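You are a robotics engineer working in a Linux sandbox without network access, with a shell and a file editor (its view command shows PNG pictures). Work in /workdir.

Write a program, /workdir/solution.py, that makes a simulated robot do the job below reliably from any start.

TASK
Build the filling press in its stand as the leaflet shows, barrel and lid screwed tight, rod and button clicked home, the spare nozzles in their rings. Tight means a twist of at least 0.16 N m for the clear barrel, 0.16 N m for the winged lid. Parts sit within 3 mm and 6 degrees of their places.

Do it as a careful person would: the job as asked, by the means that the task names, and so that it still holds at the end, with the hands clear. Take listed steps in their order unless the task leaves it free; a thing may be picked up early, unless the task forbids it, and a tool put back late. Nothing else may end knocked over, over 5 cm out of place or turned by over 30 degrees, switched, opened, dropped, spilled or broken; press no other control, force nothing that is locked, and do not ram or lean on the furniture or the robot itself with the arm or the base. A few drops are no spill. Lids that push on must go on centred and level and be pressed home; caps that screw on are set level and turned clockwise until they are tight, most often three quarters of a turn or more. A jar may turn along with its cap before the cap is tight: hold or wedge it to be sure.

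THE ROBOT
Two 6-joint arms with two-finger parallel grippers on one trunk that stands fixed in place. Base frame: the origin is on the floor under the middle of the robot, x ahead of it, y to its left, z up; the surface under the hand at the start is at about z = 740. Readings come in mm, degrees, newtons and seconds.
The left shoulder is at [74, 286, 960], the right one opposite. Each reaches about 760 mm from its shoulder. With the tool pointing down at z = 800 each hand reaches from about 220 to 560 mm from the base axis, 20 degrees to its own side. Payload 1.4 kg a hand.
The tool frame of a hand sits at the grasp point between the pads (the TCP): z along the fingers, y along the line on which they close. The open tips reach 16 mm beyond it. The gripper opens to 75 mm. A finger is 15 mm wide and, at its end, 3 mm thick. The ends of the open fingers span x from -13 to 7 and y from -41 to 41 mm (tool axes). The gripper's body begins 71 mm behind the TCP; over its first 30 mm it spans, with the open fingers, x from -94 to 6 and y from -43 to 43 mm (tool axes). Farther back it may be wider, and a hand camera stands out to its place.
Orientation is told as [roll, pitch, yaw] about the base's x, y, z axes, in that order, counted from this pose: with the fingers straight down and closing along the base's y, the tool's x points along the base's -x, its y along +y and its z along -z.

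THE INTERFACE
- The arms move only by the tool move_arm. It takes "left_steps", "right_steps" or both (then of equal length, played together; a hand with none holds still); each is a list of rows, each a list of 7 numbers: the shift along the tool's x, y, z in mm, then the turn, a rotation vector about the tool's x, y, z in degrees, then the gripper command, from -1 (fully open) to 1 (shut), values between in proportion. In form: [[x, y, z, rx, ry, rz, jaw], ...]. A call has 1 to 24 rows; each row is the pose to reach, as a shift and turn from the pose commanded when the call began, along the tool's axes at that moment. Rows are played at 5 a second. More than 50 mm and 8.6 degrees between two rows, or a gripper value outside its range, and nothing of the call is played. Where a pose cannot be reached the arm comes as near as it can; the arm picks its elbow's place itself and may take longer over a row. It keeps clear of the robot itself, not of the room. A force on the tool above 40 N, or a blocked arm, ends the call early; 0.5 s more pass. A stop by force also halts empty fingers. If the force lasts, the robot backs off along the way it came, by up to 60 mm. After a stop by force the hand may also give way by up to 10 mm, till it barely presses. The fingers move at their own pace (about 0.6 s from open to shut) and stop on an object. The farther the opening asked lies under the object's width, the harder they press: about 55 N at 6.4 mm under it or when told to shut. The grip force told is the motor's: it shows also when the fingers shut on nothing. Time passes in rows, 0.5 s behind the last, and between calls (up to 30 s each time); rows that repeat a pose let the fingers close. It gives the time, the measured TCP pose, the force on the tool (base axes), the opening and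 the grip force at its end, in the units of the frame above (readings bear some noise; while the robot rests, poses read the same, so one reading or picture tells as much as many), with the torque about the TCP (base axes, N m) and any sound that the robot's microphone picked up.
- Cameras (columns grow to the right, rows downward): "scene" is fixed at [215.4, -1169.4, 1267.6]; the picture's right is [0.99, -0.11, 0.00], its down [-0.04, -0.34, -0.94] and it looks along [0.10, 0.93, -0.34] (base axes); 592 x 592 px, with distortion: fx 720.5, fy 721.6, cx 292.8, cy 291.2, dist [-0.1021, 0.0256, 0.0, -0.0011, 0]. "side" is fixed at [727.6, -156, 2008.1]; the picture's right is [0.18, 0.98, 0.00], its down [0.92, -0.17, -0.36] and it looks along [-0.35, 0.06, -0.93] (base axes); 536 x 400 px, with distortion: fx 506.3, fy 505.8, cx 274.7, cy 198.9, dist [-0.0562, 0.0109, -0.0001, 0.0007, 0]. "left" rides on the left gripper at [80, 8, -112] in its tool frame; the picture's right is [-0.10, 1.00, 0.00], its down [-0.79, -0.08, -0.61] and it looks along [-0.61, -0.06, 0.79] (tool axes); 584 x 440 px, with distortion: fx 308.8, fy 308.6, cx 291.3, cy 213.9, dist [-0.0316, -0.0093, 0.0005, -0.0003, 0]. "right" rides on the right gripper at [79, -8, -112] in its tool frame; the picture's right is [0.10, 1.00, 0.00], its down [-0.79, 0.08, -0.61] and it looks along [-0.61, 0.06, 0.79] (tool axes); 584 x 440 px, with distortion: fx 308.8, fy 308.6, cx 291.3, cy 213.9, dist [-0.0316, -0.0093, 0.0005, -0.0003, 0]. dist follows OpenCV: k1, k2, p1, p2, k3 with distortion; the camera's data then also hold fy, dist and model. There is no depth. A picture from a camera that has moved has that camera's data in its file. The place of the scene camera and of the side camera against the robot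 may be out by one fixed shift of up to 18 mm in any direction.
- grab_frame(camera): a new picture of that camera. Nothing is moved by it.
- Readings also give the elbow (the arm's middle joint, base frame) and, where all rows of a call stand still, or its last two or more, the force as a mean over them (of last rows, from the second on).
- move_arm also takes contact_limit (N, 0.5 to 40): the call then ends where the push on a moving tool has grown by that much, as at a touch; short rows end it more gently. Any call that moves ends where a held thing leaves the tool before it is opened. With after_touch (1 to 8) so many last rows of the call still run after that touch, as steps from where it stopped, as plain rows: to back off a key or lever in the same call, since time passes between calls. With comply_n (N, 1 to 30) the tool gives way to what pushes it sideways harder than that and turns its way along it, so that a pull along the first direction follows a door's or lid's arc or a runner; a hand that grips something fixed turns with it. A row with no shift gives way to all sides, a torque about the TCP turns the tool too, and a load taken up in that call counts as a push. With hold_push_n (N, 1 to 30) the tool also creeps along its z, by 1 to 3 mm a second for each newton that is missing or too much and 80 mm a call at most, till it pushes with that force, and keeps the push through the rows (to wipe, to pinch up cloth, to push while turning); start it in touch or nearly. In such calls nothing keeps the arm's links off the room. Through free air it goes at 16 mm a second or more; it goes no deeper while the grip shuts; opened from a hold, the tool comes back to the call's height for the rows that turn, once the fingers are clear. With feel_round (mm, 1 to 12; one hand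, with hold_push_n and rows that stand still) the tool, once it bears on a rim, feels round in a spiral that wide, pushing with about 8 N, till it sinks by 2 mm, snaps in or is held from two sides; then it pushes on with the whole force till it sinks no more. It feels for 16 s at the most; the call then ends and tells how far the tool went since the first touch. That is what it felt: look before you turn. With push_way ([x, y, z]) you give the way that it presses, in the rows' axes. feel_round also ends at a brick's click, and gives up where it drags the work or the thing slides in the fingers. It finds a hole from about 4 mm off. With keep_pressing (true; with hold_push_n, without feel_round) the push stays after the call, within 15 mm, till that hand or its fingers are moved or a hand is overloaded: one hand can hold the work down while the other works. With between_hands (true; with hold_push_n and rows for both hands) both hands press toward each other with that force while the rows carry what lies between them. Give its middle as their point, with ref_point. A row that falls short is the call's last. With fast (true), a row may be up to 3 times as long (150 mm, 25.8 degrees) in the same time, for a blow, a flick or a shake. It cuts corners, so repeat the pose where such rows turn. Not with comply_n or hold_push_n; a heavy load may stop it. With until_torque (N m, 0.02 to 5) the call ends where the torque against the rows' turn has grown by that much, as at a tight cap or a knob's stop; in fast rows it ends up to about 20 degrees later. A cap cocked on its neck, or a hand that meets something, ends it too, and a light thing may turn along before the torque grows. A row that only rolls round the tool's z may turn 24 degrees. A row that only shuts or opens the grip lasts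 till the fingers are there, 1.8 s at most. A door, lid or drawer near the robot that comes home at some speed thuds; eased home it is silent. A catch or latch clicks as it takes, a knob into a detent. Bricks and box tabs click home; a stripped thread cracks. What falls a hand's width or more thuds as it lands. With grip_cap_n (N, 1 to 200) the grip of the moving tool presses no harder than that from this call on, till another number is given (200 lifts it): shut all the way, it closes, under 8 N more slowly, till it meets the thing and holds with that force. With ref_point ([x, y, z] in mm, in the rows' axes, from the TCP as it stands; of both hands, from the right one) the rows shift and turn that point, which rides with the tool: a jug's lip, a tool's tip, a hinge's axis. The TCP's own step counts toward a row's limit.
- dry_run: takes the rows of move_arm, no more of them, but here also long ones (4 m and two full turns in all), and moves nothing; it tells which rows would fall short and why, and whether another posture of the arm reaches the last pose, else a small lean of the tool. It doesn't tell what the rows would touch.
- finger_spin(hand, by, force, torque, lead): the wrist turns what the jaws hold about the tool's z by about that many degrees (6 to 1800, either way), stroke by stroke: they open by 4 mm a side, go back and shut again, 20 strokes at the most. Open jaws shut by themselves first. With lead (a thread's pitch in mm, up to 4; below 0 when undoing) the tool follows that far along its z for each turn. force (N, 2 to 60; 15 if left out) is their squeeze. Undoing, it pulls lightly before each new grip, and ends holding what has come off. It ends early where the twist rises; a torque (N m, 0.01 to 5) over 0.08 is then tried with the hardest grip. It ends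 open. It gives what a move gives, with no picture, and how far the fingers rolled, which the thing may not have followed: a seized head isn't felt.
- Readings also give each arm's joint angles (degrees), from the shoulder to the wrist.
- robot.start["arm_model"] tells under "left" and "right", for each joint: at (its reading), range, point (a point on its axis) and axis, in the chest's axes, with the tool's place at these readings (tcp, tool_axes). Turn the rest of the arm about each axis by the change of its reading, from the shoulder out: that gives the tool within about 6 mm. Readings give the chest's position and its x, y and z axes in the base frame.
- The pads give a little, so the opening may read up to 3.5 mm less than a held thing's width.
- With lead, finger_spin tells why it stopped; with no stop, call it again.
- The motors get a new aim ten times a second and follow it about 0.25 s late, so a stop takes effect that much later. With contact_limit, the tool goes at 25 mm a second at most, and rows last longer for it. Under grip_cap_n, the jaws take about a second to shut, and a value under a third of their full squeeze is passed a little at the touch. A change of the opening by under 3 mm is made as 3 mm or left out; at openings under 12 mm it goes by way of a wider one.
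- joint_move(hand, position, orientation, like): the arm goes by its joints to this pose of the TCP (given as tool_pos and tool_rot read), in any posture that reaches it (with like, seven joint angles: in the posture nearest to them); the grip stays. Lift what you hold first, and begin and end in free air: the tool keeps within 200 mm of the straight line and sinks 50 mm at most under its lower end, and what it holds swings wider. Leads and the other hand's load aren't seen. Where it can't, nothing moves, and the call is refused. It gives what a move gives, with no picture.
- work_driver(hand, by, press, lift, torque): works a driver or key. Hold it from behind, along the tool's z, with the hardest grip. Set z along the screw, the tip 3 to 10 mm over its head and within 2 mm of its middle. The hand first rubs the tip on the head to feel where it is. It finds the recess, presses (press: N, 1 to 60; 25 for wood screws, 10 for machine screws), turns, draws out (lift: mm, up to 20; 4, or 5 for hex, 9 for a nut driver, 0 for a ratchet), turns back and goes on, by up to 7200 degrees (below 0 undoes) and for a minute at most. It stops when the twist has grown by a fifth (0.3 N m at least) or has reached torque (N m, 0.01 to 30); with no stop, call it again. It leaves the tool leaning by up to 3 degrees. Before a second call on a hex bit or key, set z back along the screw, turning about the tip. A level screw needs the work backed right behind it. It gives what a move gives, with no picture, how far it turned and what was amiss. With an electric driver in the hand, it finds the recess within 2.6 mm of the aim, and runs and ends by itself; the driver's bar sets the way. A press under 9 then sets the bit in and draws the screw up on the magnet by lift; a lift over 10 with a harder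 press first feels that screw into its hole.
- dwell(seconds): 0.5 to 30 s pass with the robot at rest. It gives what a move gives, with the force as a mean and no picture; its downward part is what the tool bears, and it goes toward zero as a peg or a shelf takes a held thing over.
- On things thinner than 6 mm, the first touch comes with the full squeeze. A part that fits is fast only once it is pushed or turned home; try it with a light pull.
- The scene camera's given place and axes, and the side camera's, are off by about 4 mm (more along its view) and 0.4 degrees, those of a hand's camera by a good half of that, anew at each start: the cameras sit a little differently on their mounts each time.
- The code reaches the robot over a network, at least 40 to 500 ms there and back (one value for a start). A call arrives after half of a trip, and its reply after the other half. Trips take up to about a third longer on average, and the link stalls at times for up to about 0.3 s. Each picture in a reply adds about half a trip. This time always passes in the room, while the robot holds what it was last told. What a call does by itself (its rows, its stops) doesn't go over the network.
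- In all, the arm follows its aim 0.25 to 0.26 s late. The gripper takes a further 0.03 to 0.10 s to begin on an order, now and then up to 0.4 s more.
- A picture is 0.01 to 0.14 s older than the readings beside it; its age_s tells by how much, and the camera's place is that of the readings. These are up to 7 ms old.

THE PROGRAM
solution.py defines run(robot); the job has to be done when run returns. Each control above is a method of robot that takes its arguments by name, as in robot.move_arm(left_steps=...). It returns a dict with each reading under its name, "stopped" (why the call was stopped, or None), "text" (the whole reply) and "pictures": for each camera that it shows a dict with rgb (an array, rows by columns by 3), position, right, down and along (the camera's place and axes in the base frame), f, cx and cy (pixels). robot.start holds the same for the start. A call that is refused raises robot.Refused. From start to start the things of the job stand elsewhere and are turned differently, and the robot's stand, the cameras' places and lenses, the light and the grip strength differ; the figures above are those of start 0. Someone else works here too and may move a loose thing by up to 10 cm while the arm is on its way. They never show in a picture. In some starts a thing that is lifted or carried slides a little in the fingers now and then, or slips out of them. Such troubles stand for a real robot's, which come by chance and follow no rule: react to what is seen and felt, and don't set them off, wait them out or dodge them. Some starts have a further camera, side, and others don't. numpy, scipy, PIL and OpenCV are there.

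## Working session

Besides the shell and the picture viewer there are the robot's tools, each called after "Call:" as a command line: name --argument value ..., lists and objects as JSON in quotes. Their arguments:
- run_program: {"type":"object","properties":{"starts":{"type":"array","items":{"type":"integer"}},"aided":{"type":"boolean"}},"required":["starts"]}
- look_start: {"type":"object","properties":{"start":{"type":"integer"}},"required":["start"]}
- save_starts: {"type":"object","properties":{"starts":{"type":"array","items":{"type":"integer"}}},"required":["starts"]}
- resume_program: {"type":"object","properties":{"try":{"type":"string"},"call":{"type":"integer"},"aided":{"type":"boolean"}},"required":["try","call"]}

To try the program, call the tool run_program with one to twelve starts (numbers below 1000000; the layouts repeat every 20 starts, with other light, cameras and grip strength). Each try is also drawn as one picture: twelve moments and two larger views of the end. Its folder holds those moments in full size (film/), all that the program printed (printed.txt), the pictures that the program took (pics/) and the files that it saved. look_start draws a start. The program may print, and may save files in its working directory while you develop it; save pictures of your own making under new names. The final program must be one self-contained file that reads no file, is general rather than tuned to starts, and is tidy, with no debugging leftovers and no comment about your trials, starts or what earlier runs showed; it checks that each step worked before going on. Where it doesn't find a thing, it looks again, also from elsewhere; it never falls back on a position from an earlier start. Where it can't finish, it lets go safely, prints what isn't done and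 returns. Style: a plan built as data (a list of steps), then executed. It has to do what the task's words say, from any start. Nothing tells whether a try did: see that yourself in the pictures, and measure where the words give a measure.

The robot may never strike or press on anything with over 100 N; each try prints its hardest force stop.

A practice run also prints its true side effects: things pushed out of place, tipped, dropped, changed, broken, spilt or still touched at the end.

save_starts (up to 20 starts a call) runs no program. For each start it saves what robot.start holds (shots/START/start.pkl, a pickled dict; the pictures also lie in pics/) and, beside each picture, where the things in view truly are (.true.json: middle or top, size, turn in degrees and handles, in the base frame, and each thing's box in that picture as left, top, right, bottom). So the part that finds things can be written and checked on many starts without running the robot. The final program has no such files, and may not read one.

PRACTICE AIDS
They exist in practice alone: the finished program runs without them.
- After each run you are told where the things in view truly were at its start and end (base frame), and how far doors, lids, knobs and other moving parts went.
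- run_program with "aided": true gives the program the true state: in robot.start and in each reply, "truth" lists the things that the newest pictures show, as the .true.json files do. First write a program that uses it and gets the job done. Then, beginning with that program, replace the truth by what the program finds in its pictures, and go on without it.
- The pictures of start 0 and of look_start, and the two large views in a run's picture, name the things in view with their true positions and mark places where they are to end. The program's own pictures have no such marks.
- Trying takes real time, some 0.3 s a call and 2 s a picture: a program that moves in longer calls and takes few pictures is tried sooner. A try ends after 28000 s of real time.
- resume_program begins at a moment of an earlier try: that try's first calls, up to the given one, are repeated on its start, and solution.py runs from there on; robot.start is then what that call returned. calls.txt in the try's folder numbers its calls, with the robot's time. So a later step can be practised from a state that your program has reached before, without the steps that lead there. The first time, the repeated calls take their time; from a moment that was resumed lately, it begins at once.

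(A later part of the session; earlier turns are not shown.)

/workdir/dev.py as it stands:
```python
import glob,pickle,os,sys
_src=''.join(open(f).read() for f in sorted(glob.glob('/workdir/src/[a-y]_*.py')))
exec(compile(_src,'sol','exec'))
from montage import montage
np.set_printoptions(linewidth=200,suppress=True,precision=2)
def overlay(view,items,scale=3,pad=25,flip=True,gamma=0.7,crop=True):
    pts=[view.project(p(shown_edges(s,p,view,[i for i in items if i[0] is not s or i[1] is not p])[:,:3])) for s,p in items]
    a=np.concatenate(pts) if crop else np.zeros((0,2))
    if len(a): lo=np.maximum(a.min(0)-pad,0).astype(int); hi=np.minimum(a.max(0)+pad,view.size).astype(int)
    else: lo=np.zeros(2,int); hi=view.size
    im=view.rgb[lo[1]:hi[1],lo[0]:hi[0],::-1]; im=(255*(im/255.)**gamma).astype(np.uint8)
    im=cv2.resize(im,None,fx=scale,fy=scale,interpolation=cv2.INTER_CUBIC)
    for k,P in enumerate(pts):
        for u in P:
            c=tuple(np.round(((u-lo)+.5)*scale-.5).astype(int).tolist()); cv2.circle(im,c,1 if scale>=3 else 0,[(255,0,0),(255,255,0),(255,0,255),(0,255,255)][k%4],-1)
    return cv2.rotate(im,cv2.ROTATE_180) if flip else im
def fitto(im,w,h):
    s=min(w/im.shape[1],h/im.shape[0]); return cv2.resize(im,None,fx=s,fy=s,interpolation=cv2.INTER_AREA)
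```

```bash
cd /workdir && sed -n 1870,2413p solution.py
```

```text
        ("screw_tight", "lid"),
        ("click_home", "button")]
TURNING_OVER = [("turn_over", "barrel"), ("screw_tight", "barrel"), ("try_thread", "lid")]

ATTEMPTS = 8
OFFSETS = (0, 2.5, -2.5, 0, 5, -5)  # how far ahead of its hole a part is lowered, try after try
LIGHT_PUSH, FIRM_PUSH = 3.0, 5.0
TURNING_PUSH = 8.0  # keeps the ring flat in its pocket
MOST_DRIFT = 6.0    # how far a part that sinks deep into the barrel may draw it aside
SEARCHES = ((3, 0.7, 0), (5, 1.2, 1.5), (3, 1.5, 4))  # lean, sideways force and radius of each round of feeling for a hole
CLICK_PUSHES = (6, 10, 14, 17, 20, 24)
RISING_TWIST, TIGHT_TWIST = 0.3, 0.5  # as the joints show them, with 0.1 to 0.25 of friction
STALL = 0.35                          # how much twist beyond tight, summed over readings in a row, makes sure of it
LAST_TURN = 70.0                      # how far before the thread's end the firm grip takes over
THREAD_TURN, THREAD_DOUBT = 735.0, 40.0  # how far a tight part is turned back till it comes free
TRIAL_TURNS = (30, -15)               # a thread that has taken lets go only after it has been turned in and out again


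class Job(Scene):
    """Takes the parts and fits them."""

    def __init__(self, robot):
        super().__init__(robot)
        self.to_do, self.offsets = list(PLAN), None

    @property
    def holder(self):
        return next((arm for arm in self.arms.values() if arm.load), None)

    # ------------------------------------------------------------ taking and putting down

    def allowed(self, grasp):
        if clearance(stack([grasp.tool]), hand_balls(grasp.opening), TRUNK, floor=0)[0] > 50:
            return True
        self.make_way(grasp.arm)
        return grasp.arm.may_descend(grasp.tool, grasp.rise, grasp.opening)

    def choose_carry(self, thing, goal):
        """A grasp, if there is any, and the site to carry the part to."""
        for _ in range(4):
            grasp, destination = self.space.next_carry(thing, goal)
            if not grasp:
                break
            if self.allowed(grasp):
                return grasp, destination
            self.space.failures.append(grasp)
        return next(filter(self.allowed, self.space.loose_grasps(thing)[:100]), None), None

    def reach_over(self, grasp):
        """Brings the open hand above the grasp and takes a picture. The grasp counts as failed till the fingers hold the part."""
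        self.space.failures.append(grasp)
        grasp.arm.opening = grasp.opening
        return self.look_at_close(grasp.arm, grasp.tool.shifted(Z * grasp.rise))

    def close_on(self, thing, pose, grasp):
        arm, tool = grasp.arm, pose * grasp.pose
        tool = tool.shifted(Z * max(pose(thing.shape.corners)[:, 2].min() + 1.5 - tool(FINGER_ENDS)[:, 2].min(), 0))
        for up, tolerance in ((grasp.rise, 6), (20, 3), (0, 1.3)):
            if up < grasp.rise or length((arm.tool.pos - tool.pos)[:2]) > tolerance:
                arm.settle_at(tool.shifted(Z * up), tolerance)
                if length(arm.tool.pos - tool.pos - Z * up) > tolerance + 4:
                    raise Trouble(f"the fingers did not get round the {thing.name}")
        arm.grip(thing.force)
        held = arm.tool.inverse * pose
        held = held.shifted(-Y * held(Z * grasp.pose(GRIP_POINT)[2])[1])
        arm.load, thing.pose = Load(thing, grasp.hold, held, held), None
        if not arm.holding:
            raise Trouble(f"the fingers missed the {thing.name}")
        self.space.failures.pop()

    def take(self, thing, goal):
        """Picks the part up and gives the site to carry it to: the goal, a place for a new grasp, or None for any free spot."""
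        for _ in range(8):
            grasp, destination = self.choose_carry(thing, goal)
            if not grasp:
                self.drag(thing)
                continue
            thing.pose = grasp.site.pose
            pose = self.measure_loose(thing, self.reach_over(grasp))
            if not pose or length((pose.pos - grasp.site.pose.pos)[:2]) > 7:
                self.space.failures.pop()
            elif grasp.arm.reaches(pose * grasp.pose):
                self.close_on(thing, pose, grasp)
                grasp.arm.move_to(grasp.arm.tool.shifted((pose.axis if upright(pose) else Z) * grasp.site.rise))
                self.measure_load(grasp.arm, grasp.arm.look())
                return destination
        raise Trouble(f"the {thing.name} is never where it was seen")

    def measure_loose(self, thing, view):
        """The pose of a loose part as the view shows it; if it doesn't, the part is looked for and None is given."""
        pose = self.measure(thing, view, FAINT_MATCH if thing.confirmed else GOOD_MATCH)
        thing.confirmed = False
        if not pose:
            self.locate(thing, thing.pose.pos)
        return pose

    def drag(self, thing):
        """Draws a part that the fingers cannot get round to a better place, with the shut fingertips resting on it."""
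        choice = self.space.best_drag(thing)
        if not choice:
            raise Trouble(f"the {thing.name} lies where no hand can get at it")
        (arm, tool, shift), planned = choice, thing.pose
        arm.opening = 0.0
        pose = self.measure_loose(thing, self.look_at_close(arm, tool.shifted(Z * 35)))
        if pose:
            tool = tool.shifted(pose.pos - planned.pos)
            arm.settle_at(tool.shifted(Z * 8), 2)
            arm.move_to(tool.shifted(-Z * 8), pace=3)
            start = arm.loaded_tool()
            arm.play([arm.pressing_aim(start.shifted(step), start(FINGERTIP) + step, -Z * FIRM_PUSH)
                      for step in np.linspace(0, shift, 20)])
            arm.move_to(arm.tool.shifted(Z * 35))
            thing.pose = thing.pose.shifted(shift)
            self.locate(thing, thing.pose.pos)

    def let_go(self, arm, site):
        load = arm.load
        load.thing.pose, arm.load = arm.tool * load.pose, None
        arm.open_to(site.opening(load.hold))
        arm.move_to(arm.tool.shifted(Z * max(site.rise, load.hold.rise)))

    def put_down(self, arm, site=None):
        """Sets the load on the table, at the site if the hand can get there."""
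        thing = arm.load.thing
        if not site or np.isinf(self.space.placing(arm, site)[1]):
            sites = [] if arm.load.hold.loose else self.space.waysides(thing)
            site = min(sites, key=lambda s: self.space.placing(arm, s)[1], default=None)
            if not site or np.isinf(self.space.placing(arm, site)[1]):
                return self.let_down(arm)
        self.measure_load(arm, self.look_at_close(arm, self.space.placing(arm, site)[0].shifted(Z * 30)))
        tool = nearest_placing(arm, site)
        arm.move_to(tool.shifted(Z * 6))
        arm.move_to(tool.shifted(-Z * 2), pace=4)
        self.let_go(arm, site)
        thing.pose = settled(thing, thing.pose)

    def let_down(self, arm):
        """Lets the load go just over the table, and looks how it has come to rest."""
        thing, tool = arm.load.thing, self.space.letting_down(arm)
        if not tool:
            raise Trouble(f"there is no place to put the {thing.name} down")
        self.travel(arm, tool.shifted(Z * 30))
        arm.settle_at(tool, 2)
        self.let_go(arm, Site(tool))
        self.locate(thing, thing.pose.pos)

    def reverse(self, thing):
        """Puts the held part down and from now on takes its other end for the top."""
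        thing.top_known = True
        self.put_down(self.holder)
        thing.pose = end_for_end(thing.shape, thing.pose)

    def fetch(self, thing, goal):
        """Ends with the part in a hand, in a grasp that suits the goal."""
        for _ in range(6):
            destination = goal if self.holder else self.take(thing, goal)
            if destination is goal and self.suits(self.holder, goal):
                return self.holder
            self.put_down(self.holder, destination if destination is not goal else None)
        raise Trouble(f"no grasp on the {thing.name} suits its seat")

    def suits(self, arm, goal):
        load = arm.load
        fingertips = load.pose.inverse(FINGER_ENDS)[:, 2].min()
        too_low = load.thing.stands_well and fingertips < load.hold.fingertips - 3
        return not too_low and not load.hold.loose and np.isfinite(self.space.placing(arm, goal)[1])

    # ------------------------------------------------------------ bringing a part into its hole

    def site(self, thing, seat, height, rise):
        touching = [self.stand] + [other for other, place in self.seated.items() if place.pos[0] == seat.x]
        return Site(self.stand.pose * Pose([seat.x, 0, seat.z + height]), rise, tuple(touching), play=20 if seat.rests == THREAD else 12,
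                    lean_effort=3 if thing.shape is BARREL else 1.5, turn_step=60 if thing.shape is RING else 15)

    def entry(self, thing, seat):
        """The site at which the hand is lowest while it brings the part."""
        site = self.site(thing, seat, seat.rests, seat.above - seat.rests)
        if seat is SEATS["lid"]:  # the thread is two turns long, so the wings end as they begin: best along the stand
            return replace(site, askew_effort=14)
        return replace(site, swing=TRIAL_TURNS) if seat.trial else site

    def note_seated(self, thing, height):
        """Notes that the part is in its hole, so far above its seat."""
        seat, pose = SEATS[thing.name], thing.pose or self.holder.tool * self.holder.load.pose
        self.seated[thing] = self.brought[thing] = Pose([seat.x, 0, seat.z + height], turn_z(pose.yaw - self.stand.pose.yaw))
        thing.pose = thing.pose and self.stand.pose * self.seated[thing]

    def height(self, thing):
        return self.seated[thing].pos[2] - SEATS[thing.name].z

    def insert(self, thing, seat):
        """Brings the part into its hole, where the hand still holds it, and gives the height that it gets down to."""
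        for _ in OFFSETS:
            site = self.entry(thing, seat)
            arm = self.fetch(thing, site)
            tool = self.space.placing(arm, site)[0].shifted(Z * site.rise)
            view = self.look_at_close(arm, tool) if length(tool.step_to(arm.tool)) > 8 else arm.look()
            self.measure_load(arm, view)
            place = self.measure_stand(view) * Pose([seat.x, 0, seat.z])
            if not self.suits(arm, self.entry(thing, seat)):
                continue
            tool = nearest_placing(arm, replace(site, pose=place * Pose(rot=turn_z(seat.turn))))
            ahead = np.cross(tool.rot[:, 1], Z) * (seat.ahead + next(self.offsets))
            height = self.lower(arm, seat, place, tool.shifted(ahead))
            if height is not None:
                return height
            arm.play([arm.q])
            arm.move_to(tool.shifted(Z * seat.above))
        raise Trouble(f"the {thing.name} does not go into its hole")

    def lower(self, arm, seat, place, tool):
        """Lowers the load past each rim; tool is the pose that has it seated. Gives the height it gets to, or None if it sticks."""
        def height():
            return (place.inverse * arm.loaded_tool() * arm.load.pose).pos[2]

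        def touch(pose, rim):
            arm.settle_at(pose.shifted(Z * (rim + 5)))
            arm.move_to(pose.shifted(Z * (rim - 5)), pace=3)

        arm.settle_at(tool.shifted(Z * (seat.above - 6)), 1.5)
        if seat.trial:
            beside = tool.shifted(np.cross(tool.rot[:, 1], Z) * 10)
            touch(beside, seat.rims[0])
            tool, place = (pose.shifted(Z * (height() - seat.rims[0])) for pose in (tool, place))
            arm.move_to(beside.shifted(Z * (seat.rims[0] + 12)))

        def gets_below(level):
            """Feels for the hole for as long as the load stands above this height."""
            for search in SEARCHES:
                if height() > level:
                    self.feel(arm, tool.shifted(Z * (height() - 2)), place(Z * (height() - 2)), seat, *search)
            return height() < level

        for rim, below in zip(seat.rims, (*seat.rims[1:], seat.rests)):
            level = rim - min(3.5, (rim - below) / 2)
            if height() > level:
                touch(tool, rim)
            if height() > rim + 6 or not gets_below(level):
                return None
        if seat.rims:
            tool = tool.shifted(np.clip(arm.loaded_tool().pos - tool.pos, -2, 2) * [1, 1, 0])
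        if seat.drops:
            arm.settle_at(tool.shifted(Z * min(seat.rests + 12, height())))
            arm.move_to(tool.shifted(Z * seat.rests), pace=4)
        else:
            self.push(arm, LIGHT_PUSH)
            if height() > seat.rests + 4.5 and gets_below(seat.rests + 4.5):
                self.push(arm, LIGHT_PUSH)
        if seat.trial and height() > seat.rests / 2:
            self.feel(arm, arm.loaded_tool(), place(Z * height()), seat, 2, 0, 0)
            self.push(arm, FIRM_PUSH)
        return height() if height() < seat.rests + 4.5 else None

    def feel(self, arm, tool, point, seat, lean, drag, radius):
        """Rocks the load round under a light push, drawing it the way that hooks its lowest edge behind the rim."""
        angles = np.arange(0, 541, 30)
        push = np.clip(MOST_DRIFT / arm.drift(tool, point), LIGHT_PUSH / 2, LIGHT_PUSH) if seat.drops else LIGHT_PUSH
        aims = []
        for angle, share in zip(angles, np.minimum(1, np.minimum(angles, angles[-1] - angles) / 90)):
            way = turn_z(angle + (90 if seat.cap else -90))[:, 0] * share
            rocked = tool.turned_about(point, rotation(turn_z(angle)[:, 0] * lean * share)).shifted(way * radius)
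            aims.append(arm.pressing_aim(rocked, point, way * drag - Z * push * min(1, (angle + 30) / 90)))
        arm.play(aims)

    def push(self, arm, *forces):
        """Presses the load straight down where it is, with one force after the other."""
        part = arm.loaded_tool() * arm.load.pose
        tool = arm.loaded_tool().turned_about(part.pos, turn_onto(part.axis, Z))
        arm.press([arm.pressing_aim(tool, part.pos, -Z * force) for force in np.repeat(forces, 2)])

    # ------------------------------------------------------------ parts that are in their holes

    def take_seated(self, thing, turn, firm=True):
        """Grips a part that is in its hole, so that as much as can be of this clockwise turn is in reach."""
        for _ in range(6):
            site = replace(self.site(thing, SEATS[thing.name], 0, 40), pose=thing.pose)
            grasp = self.space.best_stroke(thing, site, turn, firm)
            if not grasp:
                break
            view = self.reach_over(grasp)
            pose = thing.shape is LID and not self.lean and self.measure(thing, view, GOOD_MATCH, turn=45)
            if pose:
                self.note_seated(thing, self.height(thing) + wrap(pose.yaw - site.pose.yaw) * MM_PER_DEGREE)
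            else:
                stand = self.measure_stand(view, may_lean=SEATS[thing.name].rests == THREAD)
                pose = stand * self.seated[thing]
            pose = Pose(pose.pos, turn_z(pose.yaw))
            if abs(wrap(pose.yaw - site.pose.yaw)) > 8:
                self.space.failures.pop()
            elif grasp.arm.reaches(pose * grasp.pose):
                self.close_on(thing, stand * self.place(thing) if self.lean else pose, grasp)
                if self.lean:
                    self.set_upright(grasp.arm, stand)
                return grasp.arm
        raise Trouble(f"no hand can get at the {thing.name}")

    def set_upright(self, arm, stand):
        """Lifts a leaning press by the held part, turns its ring in line with the pocket and lowers it again."""
        load, ring, seat = arm.load, self.things["ring"], SEATS["ring"]
        place = stand * Pose([seat.x, 0, seat.z])
        arm.settle_at((stand * self.seated[load.thing] * load.pose.inverse).shifted(Z * (seat.above - 6)), 2)
        view = arm.look()
        self.measure_load(arm, view)
        hanging = arm.tool * load.pose * self.seated[load.thing].inverse * self.seated[ring]
        fit = search_shape(RING, [hanging * Pose(rot=turn_z(angle)) for angle in range(0, 60, 4)], view, (1.5, 1.5, 1, 0.5, 0.5, 3))
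        hanging = fit.pose if fit.match > 0.5 else hanging
        turn = (hanging.yaw - place.yaw + 10) % 60 - 10
        held = arm.tool.inverse * hanging
        arm.load = replace(load, pose=held)
        try:
            self.lower(arm, seat, place, Pose(place.pos, turn_z(hanging.yaw - turn)) * held.inverse)
        finally:
            arm.load, self.lean = load, None

    def straighten(self):
        """Sets a leaning press upright; turning it then shows that the pocket holds the ring."""
        if self.holder:
            self.put_down(self.holder)
        thing = next(self.things[name] for name in ("lid", "barrel") if self.things[name] in self.seated)
        height = self.height(thing)
        self.tighten(self.take_seated(thing, 75), warily=True)
        self.release(thing)
        self.note_seated(thing, self.height(thing) if height > 0 else 0.0)

    def release(self, thing):
        arm, seat = self.holder, SEATS[thing.name]
        if not seat.drops:
            arm.play([arm.q])
        self.let_go(arm, self.site(thing, seat, 0, 29 if thing.shape is PISTON else 40))
        self.note_seated(thing, self.height(thing))
        return arm

    def thread_poses(self, arm, start, angles):
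        axis = (start * arm.load.pose).pos
        return [start.turned_about(axis, turn_z(-angle)).shifted(-Z * angle * MM_PER_DEGREE) for angle in angles]

    def room_to_turn(self, arm, way):
        """How far the arm can turn its seated load: clockwise if way is 1, anticlockwise if it is -1."""
        thing, tools = arm.load.thing, self.thread_poses(arm, arm.loaded_tool(), way * np.arange(5, 211, 5))
        efforts = self.space.efforts(arm, thing, arm.load.hold, stack(tools), self.site(thing, SEATS[thing.name], 0, 40), spare=False)
        return 5.0 * np.cumprod(np.isfinite(efforts)).sum()

    def turn(self, arm, start, first, last, push):
        """Turns the load from one clockwise angle to another, counted from the start, and gives the twist that it then exerts."""
        thing, axis = arm.load.thing, (start * arm.load.pose).pos
        angles = np.linspace(first, last, 4 + int(abs(last - first) / 6))[1:]
        if thing in self.seated:
            self.seated[thing] = self.seated[thing].moved([0, 0, (first - last) * MM_PER_DEGREE, 0, 0, first - last])
        arm.press([arm.pressing_aim(tool, axis, -Z * push) for tool in self.thread_poses(arm, start, angles)])
        return -arm.exerted(axis, -Z * push)[5]

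    def turns_left(self, thing):
        return self.height(thing) / MM_PER_DEGREE

    def tighten(self, arm, warily):
        """Turns the seated load clockwise as far as the arm can, and tells whether it stalled."""
        thing, start, room = arm.load.thing, arm.loaded_tool(), self.room_to_turn(arm, 1)
        angle = twist = excess = 0.0
        while excess < STALL and angle < room:
            running = 0 if warily else self.turns_left(thing) - LAST_TURN
            if running < 1 and arm.load.hold.effort > 1 and angle > 0:
                break
            step = 1.5 if excess else 3 if twist > RISING_TWIST and running < 1 else np.clip(running, 6, 45)
            last = min(angle + step, room)
            twist = self.turn(arm, start, angle, last, TURNING_PUSH)
            angle, excess = last, max(excess + twist - TIGHT_TWIST, 0)
        return excess >= STALL

    def lift_off(self, arm, angles):
        """Turns the load through the angles, which free it from its thread, and lifts it; the rest must stay behind."""
        self.seated.pop(arm.load.thing, None)
        for _ in range(3):
            start = arm.loaded_tool()
            for first, last in zip((0, *angles), angles):
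                self.turn(arm, start, first, last, LIGHT_PUSH / 2)
            free = arm.loaded_tool()
            arm.move_to(free.shifted(Z * 35), pace=6)
            if not self.press_moved(arm.look(), [Pose(Z * 35)]):
                return
            arm.settle_at(free.shifted(Z * 10))
            arm.move_to(free, pace=3)
            self.feel(arm, free, (free * arm.load.pose).pos, SEATS["ring"], *SEARCHES[0])
            angles = TRIAL_TURNS
        raise Trouble(f"the {arm.load.thing.name} does not come off")

    def shown_seated(self, thing, view):
        expected = self.measure_stand(view, without=thing) * self.seated[thing]
        fit = search_shape(thing.shape, [expected], view, (1, 1, 1, 1, 1, 10), blockers=self.blockers(thing, expected))
        return fit.match > 0.5 and fit.count > 25 and length(fit.pose.pos - expected.pos) < 4 and angle_between(fit.pose.axis, Z) < 6

    def check(self, thing, arm):
        """Makes sure that the part is in its hole, if need be from other sides."""
        if self.shown_seated(thing, arm.look()):
            return
        for view in best_views(thing.pose.pos, self.overview, 3):
            if any(self.shown_seated(thing, v) for v in self.look_from([(view.side, self.calibration.tool(view.side, view.q))])):
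                return
        seat, expected = self.seated.pop(thing), thing.pose
        self.locate(thing, expected.pos)
        if length(thing.pose.pos - expected.pos) > 5 or angle_between(thing.pose.axis, Z) > 6:
            raise Trouble(f"the {thing.name} was not in its seat")
        self.seated[thing], thing.pose = seat, expected

    # ------------------------------------------------------------ the steps of the plan

    def bring(self, thing):
        if thing not in self.seated:
            seat = SEATS[thing.name]
            self.insert(thing, seat)
            self.note_seated(thing, 0.0 if seat.drops else seat.rests)

    def set_in(self, thing):
        self.bring(thing)
        self.check(thing, self.release(thing) if self.holder else min(self.arms.values(), key=lambda arm: arm.parked))

    def try_thread(self, lid):
        """The barrel's ends look alike, but the lid's thread takes on only one: on the other the lid sinks right down."""
        barrel = self.things["barrel"]
        if not barrel.top_known:
            takes = self.insert(lid, LID_TRIAL) > THREAD / 2
            self.lift_off(self.holder, TRIAL_TURNS)
            barrel.top_known = True
            if not takes:
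                self.to_do[1:1] = TURNING_OVER
        if self.holder:
            self.put_down(self.holder)

    def turn_over(self, thing):
        """Unscrews the part and reverses it."""
        thing.top_known = False
        while thing in self.seated:
            to_go = THREAD_TURN - self.turns_left(thing)
            arm = self.take_seated(thing, -to_go - THREAD_DOUBT)
            room = self.room_to_turn(arm, -1)
            if to_go + THREAD_DOUBT <= room or to_go <= THREAD_DOUBT + 1:
                self.lift_off(arm, (-min(to_go + THREAD_DOUBT, room),))
            else:
                self.turn(arm, arm.loaded_tool(), 0, -min(room, to_go - THREAD_DOUBT), TURNING_PUSH)
                self.release(thing)
        if self.holder:
            self.reverse(thing)

    def screw_tight(self, thing):
        """A stall before the thread's end may be the arm's own; it counts only if it comes again in a new grasp."""
        self.bring(thing)
        doubtful = False
        for _ in range(30):
            to_go = self.turns_left(thing)
            if to_go < -360:
                break
            arm = self.holder or self.take_seated(thing, max(to_go, 0) + 45, doubtful or to_go < LAST_TURN + 10)
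            stalled = self.tighten(arm, doubtful)
            self.release(thing)
            left = self.turns_left(thing)
            if stalled and (left < 3 or doubtful and to_go - left < 46):
                self.note_seated(thing, 0.0)
                return self.check(thing, arm)
            doubtful = stalled
        raise Trouble(f"the {thing.name} does not get tight")

    def click_home(self, thing):
        arm = next((arm for arm in self.arms.values() if arm.clicked), None)
        if not arm or thing not in self.seated:
            self.bring(thing)
            arm = self.holder or self.take_seated(thing, 15)
            self.press_home(arm)
            self.release(thing)
        self.note_seated(thing, 0.0)
        self.check(thing, arm)

    def press_home(self, arm):
        thing = arm.load.thing
        for force in CLICK_PUSHES:
            if not arm.clicked:
                self.push(arm, force, force, LIGHT_PUSH)
        if not arm.clicked:
            del self.seated[thing]
            arm.play([arm.q])
            arm.move_to(arm.tool.shifted(Z * (SEATS[thing.name].above - 40)))
            if thing.mixed_up and thing.shape is ROD:  # only one of its ends clicks
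                self.reverse(thing)
            raise Trouble(f"the {thing.name} does not click")

    def recover(self):
        """Gets the hands into free air, and finds a part again that got away."""
        lost = None
        for arm in self.arms.values():
            if arm.parked and not arm.load:
                arm.take_aim()
                continue
            arm.play([arm.q] * 2)
            if arm.load and arm.load.thing in self.seated:
                self.release(arm.load.thing)
            elif arm.load and not arm.holding:
                lost, arm.load.thing.pose, arm.load = arm.load.thing, arm.tool * arm.load.pose, None
            if not arm.load:
                arm.open_to(arm.width + 12)
            tools = [arm.tool.shifted(Z * up) for up in (50, 30, 15, 0)]
            arm.move_to(next(filter(arm.reaches, tools), arm.tool))
            arm.take_aim()
        if lost:
            self.locate(lost, lost.pose.pos)
        if self.lean:
            self.straighten()

    def carry_out(self, action, name):
        self.offsets = itertools.cycle(OFFSETS)
        for arm in self.arms.values():
            arm.heard = ""
        for attempt in range(ATTEMPTS):
            try:
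                if attempt:
                    self.recover()
                return getattr(self, action)(self.things[name])
            except (Trouble, self.robot.Refused) as trouble:
                print(f"{name}: {trouble}")
        raise Trouble(f"the {name} could not be fitted")

    def work(self):
        while self.to_do:
            self.carry_out(*self.to_do[0])
            self.to_do.pop(0)

    def stand_clear(self):
        if self.holder and self.holder.load.thing in self.seated:
            self.release(self.holder.load.thing)
        elif self.holder:
            self.put_down(self.holder)
        for arm in self.arms.values():
            self.park(arm)


def run(robot):
    job = Job(robot)
    try:
        job.survey()
        job.work()
        print("The filling press is built.")
    except Exception as trouble:  # whatever went wrong, the hands must let go and draw back
        print(f"Stopped: {trouble}. Not done: {', '.join(' '.join(step).replace('_', ' ') for step in job.to_do)}.")
    try:
        job.stand_clear()
    except Exception as trouble:
        print(f"The hands could not be drawn back: {trouble}.")
```

```bash
cd /workdir && ls runs/070_start95/film runs/070_start95/pics | head -40; ls runs/070_start95/pics | wc -l; cat mk.sh; cat lg.sh; cat showv.py | head -40
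```

```text
runs/070_start95/film:
00_0s.png
01_53s.png
02_105s.png
03_215s.png
04_338s.png
05_531s.png
06_816s.png
07_1005s.png
08_1237s.png
09_1522s.png
10_1874s.png
11_2288s.png

runs/070_start95/pics:
000_left.json
000_left.png
000_right.json
000_right.png
000_scene.json
000_scene.png
000_side.json
000_side.png
006_left.json
006_left.png
009_left.json
009_left.png
013_left.json
013_left.png
016_left.json
016_left.png
020_left.json
020_left.png
024_left.json
024_left.png
028_left.json
028_left.png
031_left.json
031_left.png
035_left.json
336
#!/bin/bash
cat /workdir/src/[a-y]_*.py "$@" > /workdir/solution.py
#!/bin/bash
# lg.sh run from to
awk -v a=$2 -v b=$3 '$1+0>=a && $1+0<=b' runs/$1/log.txt | sed -e 's/array//g' -e 's/  */ /g' -e 's/\[ /[/g' -e 's/ \]/]/g' -e 's/\.0\([],]\)/\1/g' | cut -c1-${4:-150}
from dev import *
def loadv(f):
    tag,side,q,cam,bl,pic,png,items,truth=pickle.load(open(f,'rb'))
    pic['rgb']=cv2.imdecode(png,1); v=View(pic,side,q,Pose(*cam),[(s,Pose(*p)) for s,p in zip([PALM,FINGERS[-1],FINGERS[1]],bl)])
    return v,[(globals()[n],Pose(p,r)) for n,p,r in items],truth
if __name__=='__main__':
    d=sys.argv[1]; full=sys.argv[2]=='f'; ims=[]
    for k in sys.argv[3:]:
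        for f in sorted(glob.glob(f'runs/{d}/v{k}*.pkl' if '_' in k else f'runs/{d}/v{k}_*.pkl'))[:1]:
            v,items,_=loadv(f); im=fitto(overlay(v,items,scale=2 if full else 3,crop=not full,pad=30),440 if full else 330,330)
            c=np.zeros((330,440 if full else 330,3),np.uint8); c[:im.shape[0],:im.shape[1]]=im[:330,:c.shape[1]]; cv2.putText(c,os.path.basename(f)[:-4],(3,12),0,.45,(255,255,255)); ims.append(c)
    n=3 if full else 4
    while len(ims)%n and len(ims)>n: ims.append(ims[0]*0)
    cv2.imwrite('v/s.png',np.vstack([np.hstack(ims[i:i+n]) for i in range(0,len(ims),n)]))
```

Call:
run_program --starts '[99,100,101,202,103,124,115]'

```text
start 99: the program ran to its end; ended at 1563 s after 908 calls; force stops 0; side effects: none; picture: runs/071_start99/film.png
truly, at the start (base frame, mm): press stand middle [457.0, -29.0, 765.0], turned -95.0 degrees; nozzle ring middle [314.0, -94.0, 747.0], turned 59.0 degrees; pink nozzle middle [402.0, 99.0, 759.0], turned 136.0 degrees; yellow nozzle middle [430.0, 172.0, 759.0], turned -152.0 degrees; green nozzle middle [381.0, 244.0, 759.0], turned -154.0 degrees; piston middle [366.0, 32.0, 751.0], turned 170.0 degrees; clear barrel middle [415.0, -218.0, 760.0], turned 143.0 degrees; plunger rod middle [272.0, 49.0, 798.0], turned -90.0 degrees; winged lid middle [273.0, -243.0, 751.0], turned -19.0 degrees; thumb button middle [326.0, 255.0, 752.0], turned 93.0 degrees; drying block middle [272.0, 115.0, 756.0], turned -90.0 degrees; green felt pen middle [347.0, 414.0, 758.0], turned -90.0 degrees; pen rest middle [347.0, 409.0, 749.0], turned -90.0 degrees; thumb nut middle [422.0, 420.0, 747.0], turned -90.0 degrees; purple pen holder middle [490.0, 415.0, 782.0], turned -90.0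 degrees; crank handle middle [247.0, 460.0, 756.0], turned -90.0 degrees
truly, at the end (base frame, mm): press stand middle [456.0, -29.0, 765.0], turned -97.0 degrees; nozzle ring middle [461.0, 11.0, 791.0], turned 21.0 degrees; pink nozzle middle [449.0, -89.0, 779.0], turned 159.0 degrees; yellow nozzle middle [462.0, 11.0, 782.0], turned 155.0 degrees; green nozzle middle [454.0, -48.0, 779.0], turned 168.0 degrees; piston middle [461.0, 11.0, 812.0], turned 156.0 degrees; clear barrel middle [461.0, 11.0, 837.0], turned -111.0 degrees; plunger rod middle [461.0, 11.0, 867.0], turned -149.0 degrees; winged lid middle [461.0, 11.0, 888.0], turned 84.0 degrees; thumb button middle [461.0, 11.0, 924.0], turned -21.0 degrees; crank handle middle [247.0, 460.0, 756.0], turned -90.0 degrees; green felt pen middle [347.0, 414.0, 758.0], turned -90.0 degrees; rubber chuck middle [247.0, 525.0, 750.0], turned -90.0 degrees; pen rest middle [347.0, 409.0, 749.0], turned -90.0 degrees; small wheel middle [327.0, 525.0, 754.0], turned -90.0 degrees; thumb nut middle [422.0, 420.0, 747.0], turned -90.0 degrees
The filling press is built.

start 100: the program ran to its end; ended at 902 s after 589 calls; force stops 0; side effects: none; picture: runs/071_start100/film.png
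truly, at the start (base frame, mm): press stand middle [446.0, -48.0, 765.0], turned 84.0 degrees; nozzle ring middle [353.0, -226.0, 747.0], turned -128.0 degrees; pink nozzle middle [250.0, 192.0, 759.0], turned -4.0 degrees; yellow nozzle middle [358.0, 189.0, 759.0], turned 24.0 degrees; green nozzle middle [426.0, 105.0, 759.0], turned -93.0 degrees; piston middle [510.0, -185.0, 751.0], turned -85.0 degrees; clear barrel middle [517.0, -280.0, 760.0], turned -174.0 degrees; plunger rod middle [227.0, -50.0, 798.0], turned -103.0 degrees; winged lid middle [230.0, -279.0, 751.0], turned 124.0 degrees; thumb button middle [329.0, -7.0, 752.0], turned 128.0 degrees; drying block middle [242.0, 14.0, 756.0], turned -103.0 degrees; green felt pen middle [347.0, 364.0, 758.0], turned -90.0 degrees; pen rest middle [347.0, 359.0, 749.0], turned -90.0 degrees; crank handle middle [247.0, 410.0, 756.0], turned -90.0 degrees; thumb nut middle [422.0, 370.0, 747.0], turned -90.0 degrees; purple pen holder middle [490.0, 365.0, 782.0], turned -90.0 degrees
truly, at the end (base frame, mm): press stand middle [446.0, -48.0, 765.0], turned 84.0 degrees; nozzle ring middle [442.0, -88.0, 791.0], turned -99.0 degrees; pink nozzle middle [452.0, 13.0, 779.0], turned 126.0 degrees; yellow nozzle middle [442.0, -88.0, 782.0], turned 4.0 degrees; green nozzle middle [447.0, -30.0, 779.0], turned -85.0 degrees; piston middle [442.0, -88.0, 812.0], turned -91.0 degrees; clear barrel middle [442.0, -88.0, 837.0], turned 66.0 degrees; plunger rod middle [442.0, -88.0, 867.0], turned -98.0 degrees; winged lid middle [442.0, -88.0, 888.0], turned -107.0 degrees; thumb button middle [442.0, -88.0, 924.0], turned 94.0 degrees; crank handle middle [247.0, 410.0, 756.0], turned -90.0 degrees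; rubber chuck middle [247.0, 475.0, 750.0], turned -90.0 degrees; small wheel middle [327.0, 475.0, 754.0], turned -90.0 degrees; green felt pen middle [347.0, 364.0, 758.0], turned -90.0 degrees; drive wheel middle [302.0, 570.0, 753.0], turned -90.0 degrees; pen rest middle [347.0, 359.0, 749.0], turned -90.0 degrees
The filling press is built.

start 101: the program ran to its end; ended at 1100 s after 647 calls; force stops 0; side effects: none; picture: runs/071_start101/film.png
truly, at the start (base frame, mm): press stand middle [489.0, 44.0, 765.0], turned 75.0 degrees; nozzle ring middle [265.0, -79.0, 747.0], turned -45.0 degrees; pink nozzle middle [379.0, 206.0, 759.0], turned 13.0 degrees; yellow nozzle middle [351.0, -82.0, 759.0], turned 92.0 degrees; green nozzle middle [368.0, 17.0, 759.0], turned -1.0 degrees; piston middle [378.0, 103.0, 751.0], turned -94.0 degrees; clear barrel middle [504.0, -146.0, 760.0], turned -110.0 degrees; plunger rod middle [242.0, 30.0, 798.0], turned -88.0 degrees; winged lid middle [364.0, -193.0, 751.0], turned -114.0 degrees; thumb button middle [524.0, 228.0, 752.0], turned 157.0 degrees; drying block middle [240.0, 96.0, 756.0], turned -88.0 degrees; green felt pen middle [347.0, 414.0, 758.0], turned -90.0 degrees; pen rest middle [347.0, 409.0, 749.0], turned -90.0 degrees; thumb nut middle [422.0, 420.0, 747.0], turned -90.0 degrees; purple pen holder middle [490.0, 415.0, 782.0], turned -90.0 degrees; crank handle middle [247.0, 460.0, 756.0], turned -90.0 degrees
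truly, at the end (base frame, mm): press stand middle [489.0, 44.0, 765.0], turned 75.0 degrees; nozzle ring middle [479.0, 5.0, 791.0], turned -108.0 degrees; pink nozzle middle [505.0, 103.0, 779.0], turned 84.0 degrees; yellow nozzle middle [479.0, 4.0, 782.0], turned 86.0 degrees; green nozzle middle [493.0, 62.0, 779.0], turned 14.0 degrees; piston middle [479.0, 5.0, 812.0], turned -112.0 degrees; clear barrel middle [479.0, 5.0, 837.0], turned -20.0 degrees; plunger rod middle [479.0, 5.0, 867.0], turned -34.0 degrees; winged lid middle [479.0, 5.0, 888.0], turned -106.0 degrees; thumb button middle [479.0, 5.0, 924.0], turned 126.0 degrees; crank handle middle [247.0, 460.0, 756.0], turned -90.0 degrees; green felt pen middle [347.0, 414.0, 758.0], turned -90.0 degrees; rubber chuck middle [247.0, 525.0, 750.0], turned -90.0 degrees; small wheel middle [327.0, 525.0, 754.0], turned -90.0 degrees; pen rest middle [347.0, 409.0, 749.0], turned -90.0 degrees; thumb nut middle [422.0, 420.0, 747.0], turned -90.0 degrees
The filling press is built.

start 202: the program ran to its end; ended at 1045 s after 671 calls; force stops 0; side effects: none; picture: runs/071_start202/film.png
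truly, at the start (base frame, mm): press stand middle [477.0, -115.0, 765.0], turned -90.0 degrees; nozzle ring middle [382.0, -239.0, 747.0], turned 82.0 degrees; pink nozzle middle [347.0, 40.0, 759.0], turned 14.0 degrees; yellow nozzle middle [215.0, 86.0, 750.0], turned 124.0 degrees; green nozzle middle [347.0, 175.0, 759.0], turned -47.0 degrees; piston middle [437.0, 70.0, 751.0], turned -75.0 degrees; clear barrel middle [357.0, -118.0, 760.0], turned 148.0 degrees; plunger rod middle [279.0, -31.0, 798.0], turned -84.0 degrees; winged lid middle [233.0, -320.0, 751.0], turned -61.0 degrees; thumb button middle [577.0, -86.0, 752.0], turned -132.0 degrees; drying block middle [273.0, 35.0, 756.0], turned -84.0 degrees; green felt pen middle [347.0, 314.0, 758.0], turned -90.0 degrees; pen rest middle [347.0, 309.0, 749.0], turned -90.0 degrees; crank handle middle [247.0, 360.0, 756.0], turned -90.0 degrees; thumb nut middle [422.0, 320.0, 747.0], turned -90.0 degrees; purple pen holder middle [490.0, 315.0, 782.0], turned -90.0 degrees
truly, at the end (base frame, mm): press stand middle [477.0, -115.0, 765.0], turned -90.0 degrees; nozzle ring middle [477.0, -75.0, 791.0], turned 147.0 degrees; pink nozzle middle [476.0, -175.0, 779.0], turned 27.0 degrees; yellow nozzle middle [478.0, -75.0, 782.0], turned -15.0 degrees; green nozzle middle [476.0, -134.0, 779.0], turned -77.0 degrees; piston middle [477.0, -75.0, 812.0], turned -76.0 degrees; clear barrel middle [477.0, -75.0, 837.0], turned 25.0 degrees; plunger rod middle [477.0, -75.0, 867.0], turned -144.0 degrees; winged lid middle [477.0, -75.0, 888.0], turned 89.0 degrees; thumb button middle [477.0, -75.0, 924.0], turned -178.0 degrees; rubber chuck middle [247.0, 425.0, 750.0], turned -90.0 degrees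; crank handle middle [247.0, 360.0, 756.0], turned -90.0 degrees; green felt pen middle [347.0, 314.0, 758.0], turned -90.0 degrees; pen rest middle [347.0, 309.0, 749.0], turned -90.0 degrees; striper base middle [456.0, 480.0, 798.0], turned -90.0 degrees; thumb nut middle [422.0, 320.0, 747.0], turned -90.0 degrees
The filling press is built.

start 103: the program ran to its end; ended at 1049 s after 689 calls; force stops 0; side effects: none; picture: runs/071_start103/film.png
truly, at the start (base frame, mm): press stand middle [516.0, 73.0, 765.0], turned -107.0 degrees; nozzle ring middle [451.0, -144.0, 747.0], turned -158.0 degrees; pink nozzle middle [272.0, -19.0, 759.0], turned -70.0 degrees; yellow nozzle middle [347.0, 10.0, 759.0], turned -174.0 degrees; green nozzle middle [298.0, -84.0, 759.0], turned -71.0 degrees; piston middle [479.0, -266.0, 751.0], turned -138.0 degrees; clear barrel middle [618.0, -199.0, 760.0], turned -172.0 degrees; plunger rod middle [337.0, 81.0, 798.0], turned -77.0 degrees; winged lid middle [312.0, -178.0, 751.0], turned 71.0 degrees; thumb button middle [455.0, 234.0, 752.0], turned -120.0 degrees; crank handle middle [297.0, 460.0, 756.0], turned -90.0 degrees; rubber chuck middle [297.0, 525.0, 750.0], turned -90.0 degrees; green felt pen middle [397.0, 414.0, 758.0], turned -90.0 degrees; pen rest middle [397.0, 409.0, 749.0], turned -90.0 degrees; small wheel middle [377.0, 525.0, 754.0], turned -90.0 degrees; thumb nut middle [472.0, 420.0, 747.0], turned -90.0 degrees
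truly, at the end (base frame, mm): press stand middle [515.0, 75.0, 765.0], turned -109.0 degrees; nozzle ring middle [528.0, 113.0, 791.0], turned -172.0 degrees; pink nozzle middle [495.0, 17.0, 779.0], turned -91.0 degrees; yellow nozzle middle [528.0, 112.0, 782.0], turned -157.0 degrees; green nozzle middle [509.0, 57.0, 779.0], turned -27.0 degrees; piston middle [527.0, 113.0, 812.0], turned -60.0 degrees; clear barrel middle [528.0, 113.0, 837.0], turned 8.0 degrees; plunger rod middle [527.0, 113.0, 867.0], turned -51.0 degrees; winged lid middle [528.0, 113.0, 888.0], turned 71.0 degrees; thumb button middle [527.0, 113.0, 924.0], turned -138.0 degrees; crank handle middle [297.0, 460.0, 756.0], turned -90.0 degrees; rubber chuck middle [297.0, 525.0, 750.0], turned -90.0 degrees; green felt pen middle [397.0, 414.0, 758.0], turned -90.0 degrees; small wheel middle [377.0, 525.0, 754.0], turned -90.0 degrees; pen rest middle [397.0, 409.0, 749.0], turned -90.0 degrees; drive wheel middle [352.0, 620.0, 753.0], turned -90.0 degrees
The filling press is built.

start 124: the program ran to its end; ended at 2214 s after 1070 calls; force stops 1, the hardest at 40 N; side effects: none; picture: runs/071_start124/film.png
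truly, at the start (base frame, mm): press stand middle [667.0, 38.0, 765.0], turned -95.0 degrees; nozzle ring middle [768.0, -90.0, 747.0], turned 1.0 degrees; pink nozzle middle [521.0, 156.0, 759.0], turned -27.0 degrees; yellow nozzle middle [387.0, 374.0, 759.0], turned 121.0 degrees; green nozzle middle [401.0, -45.0, 759.0], turned -145.0 degrees; piston middle [583.0, 167.0, 751.0], turned -17.0 degrees; clear barrel middle [552.0, -180.0, 760.0], turned 178.0 degrees; plunger rod middle [406.0, 92.0, 798.0], turned -103.0 degrees; winged lid middle [545.0, 68.0, 751.0], turned 1.0 degrees; thumb button middle [429.0, -120.0, 752.0], turned -150.0 degrees; drying block middle [421.0, 156.0, 756.0], turned -103.0 degrees; green felt pen middle [497.0, 464.0, 758.0], turned -90.0 degrees; pen rest middle [497.0, 459.0, 749.0], turned -90.0 degrees; crank handle middle [397.0, 510.0, 756.0], turned -90.0 degrees; thumb nut middle [572.0, 470.0, 747.0], turned -90.0 degrees; purple pen holder middle [640.0, 465.0, 782.0], turned -90.0 degrees
truly, at the end (base frame, mm): press stand middle [616.0, 82.0, 765.0], turned -166.0 degrees; nozzle ring middle [654.0, 92.0, 791.0], turned 11.0 degrees; pink nozzle middle [557.0, 67.0, 779.0], turned -111.0 degrees; yellow nozzle middle [654.0, 93.0, 782.0], turned -34.0 degrees; green nozzle middle [598.0, 77.0, 779.0], turned 176.0 degrees; piston middle [654.0, 92.0, 812.0], turned -43.0 degrees; clear barrel middle [654.0, 92.0, 837.0], turned 42.0 degrees; plunger rod middle [654.0, 92.0, 867.0], turned -137.0 degrees; winged lid middle [654.0, 92.0, 888.0], turned 20.0 degrees; thumb button middle [654.0, 92.0, 924.0], turned -119.0 degrees; crank handle middle [397.0, 510.0, 756.0], turned -90.0 degrees; rubber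 chuck middle [397.0, 575.0, 750.0], turned -90.0 degrees; green felt pen middle [497.0, 464.0, 758.0], turned -90.0 degrees; pen rest middle [497.0, 459.0, 749.0], turned -90.0 degrees; small wheel middle [477.0, 575.0, 754.0], turned -90.0 degrees; drive wheel middle [452.0, 670.0, 753.0], turned -90.0 degrees
barrel: the left arm did not get there: stopped in row 1 (left hand): the force on the tool passed its limit at 40 N (the readings are from after the stop); the commanded pose is now the measured one
lid: the fingers did not get round the lid
lid: the press leans in its pocket
lid: the stand was not seen where it had been
The filling press is built.

start 115: the program ran to its end; ended at 2044 s after 1148 calls; force stops 0; side effects: none; picture: runs/071_start115/film.png
truly, at the start (base frame, mm): press stand middle [575.0, -33.0, 765.0], turned -94.0 degrees; nozzle ring middle [496.0, 125.0, 747.0], turned 52.0 degrees; pink nozzle middle [485.0, -50.0, 759.0], turned 117.0 degrees; yellow nozzle middle [486.0, 232.0, 759.0], turned 22.0 degrees; green nozzle middle [432.0, -94.0, 759.0], turned 22.0 degrees; piston middle [357.0, -110.0, 751.0], turned 56.0 degrees; clear barrel middle [609.0, -234.0, 760.0], turned -49.0 degrees; plunger rod middle [322.0, -29.0, 798.0], turned -83.0 degrees; winged lid middle [389.0, -245.0, 751.0], turned -76.0 degrees; thumb button middle [439.0, 7.0, 752.0], turned 168.0 degrees; crank handle middle [297.0, 410.0, 756.0], turned -90.0 degrees; rubber chuck middle [297.0, 475.0, 750.0], turned -90.0 degrees; small wheel middle [377.0, 475.0, 754.0], turned -90.0 degrees; green felt pen middle [397.0, 364.0, 758.0], turned -90.0 degrees; pen rest middle [397.0, 359.0, 749.0], turned -90.0 degrees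; drive wheel middle [352.0, 570.0, 753.0], turned -90.0 degrees
truly, at the end (base frame, mm): press stand middle [572.0, -31.0, 765.0], turned -98.0 degrees; nozzle ring middle [578.0, 8.0, 791.0], turned 19.0 degrees; pink nozzle middle [565.0, -91.0, 779.0], turned 138.0 degrees; yellow nozzle middle [578.0, 8.0, 782.0], turned -56.0 degrees; green nozzle middle [570.0, -50.0, 779.0], turned 12.0 degrees; piston middle [577.0, 8.0, 812.0], turned 2.0 degrees; clear barrel middle [578.0, 8.0, 837.0], turned 92.0 degrees; plunger rod middle [577.0, 8.0, 867.0], turned -56.0 degrees; winged lid middle [578.0, 8.0, 888.0], turned -97.0 degrees; thumb button middle [577.0, 8.0, 924.0], turned 161.0 degrees; crank handle middle [297.0, 410.0, 756.0], turned -90.0 degrees; rubber chuck middle [297.0, 475.0, 750.0], turned -90.0 degrees; small wheel middle [377.0, 475.0, 754.0], turned -90.0 degrees; drive wheel middle [352.0, 570.0, 753.0], turned -90.0 degrees; green felt pen middle [397.0, 364.0, 758.0], turned -90.0 degrees; pen rest middle [397.0, 359.0, 749.0], turned -90.0 degrees
The filling press is built.
```

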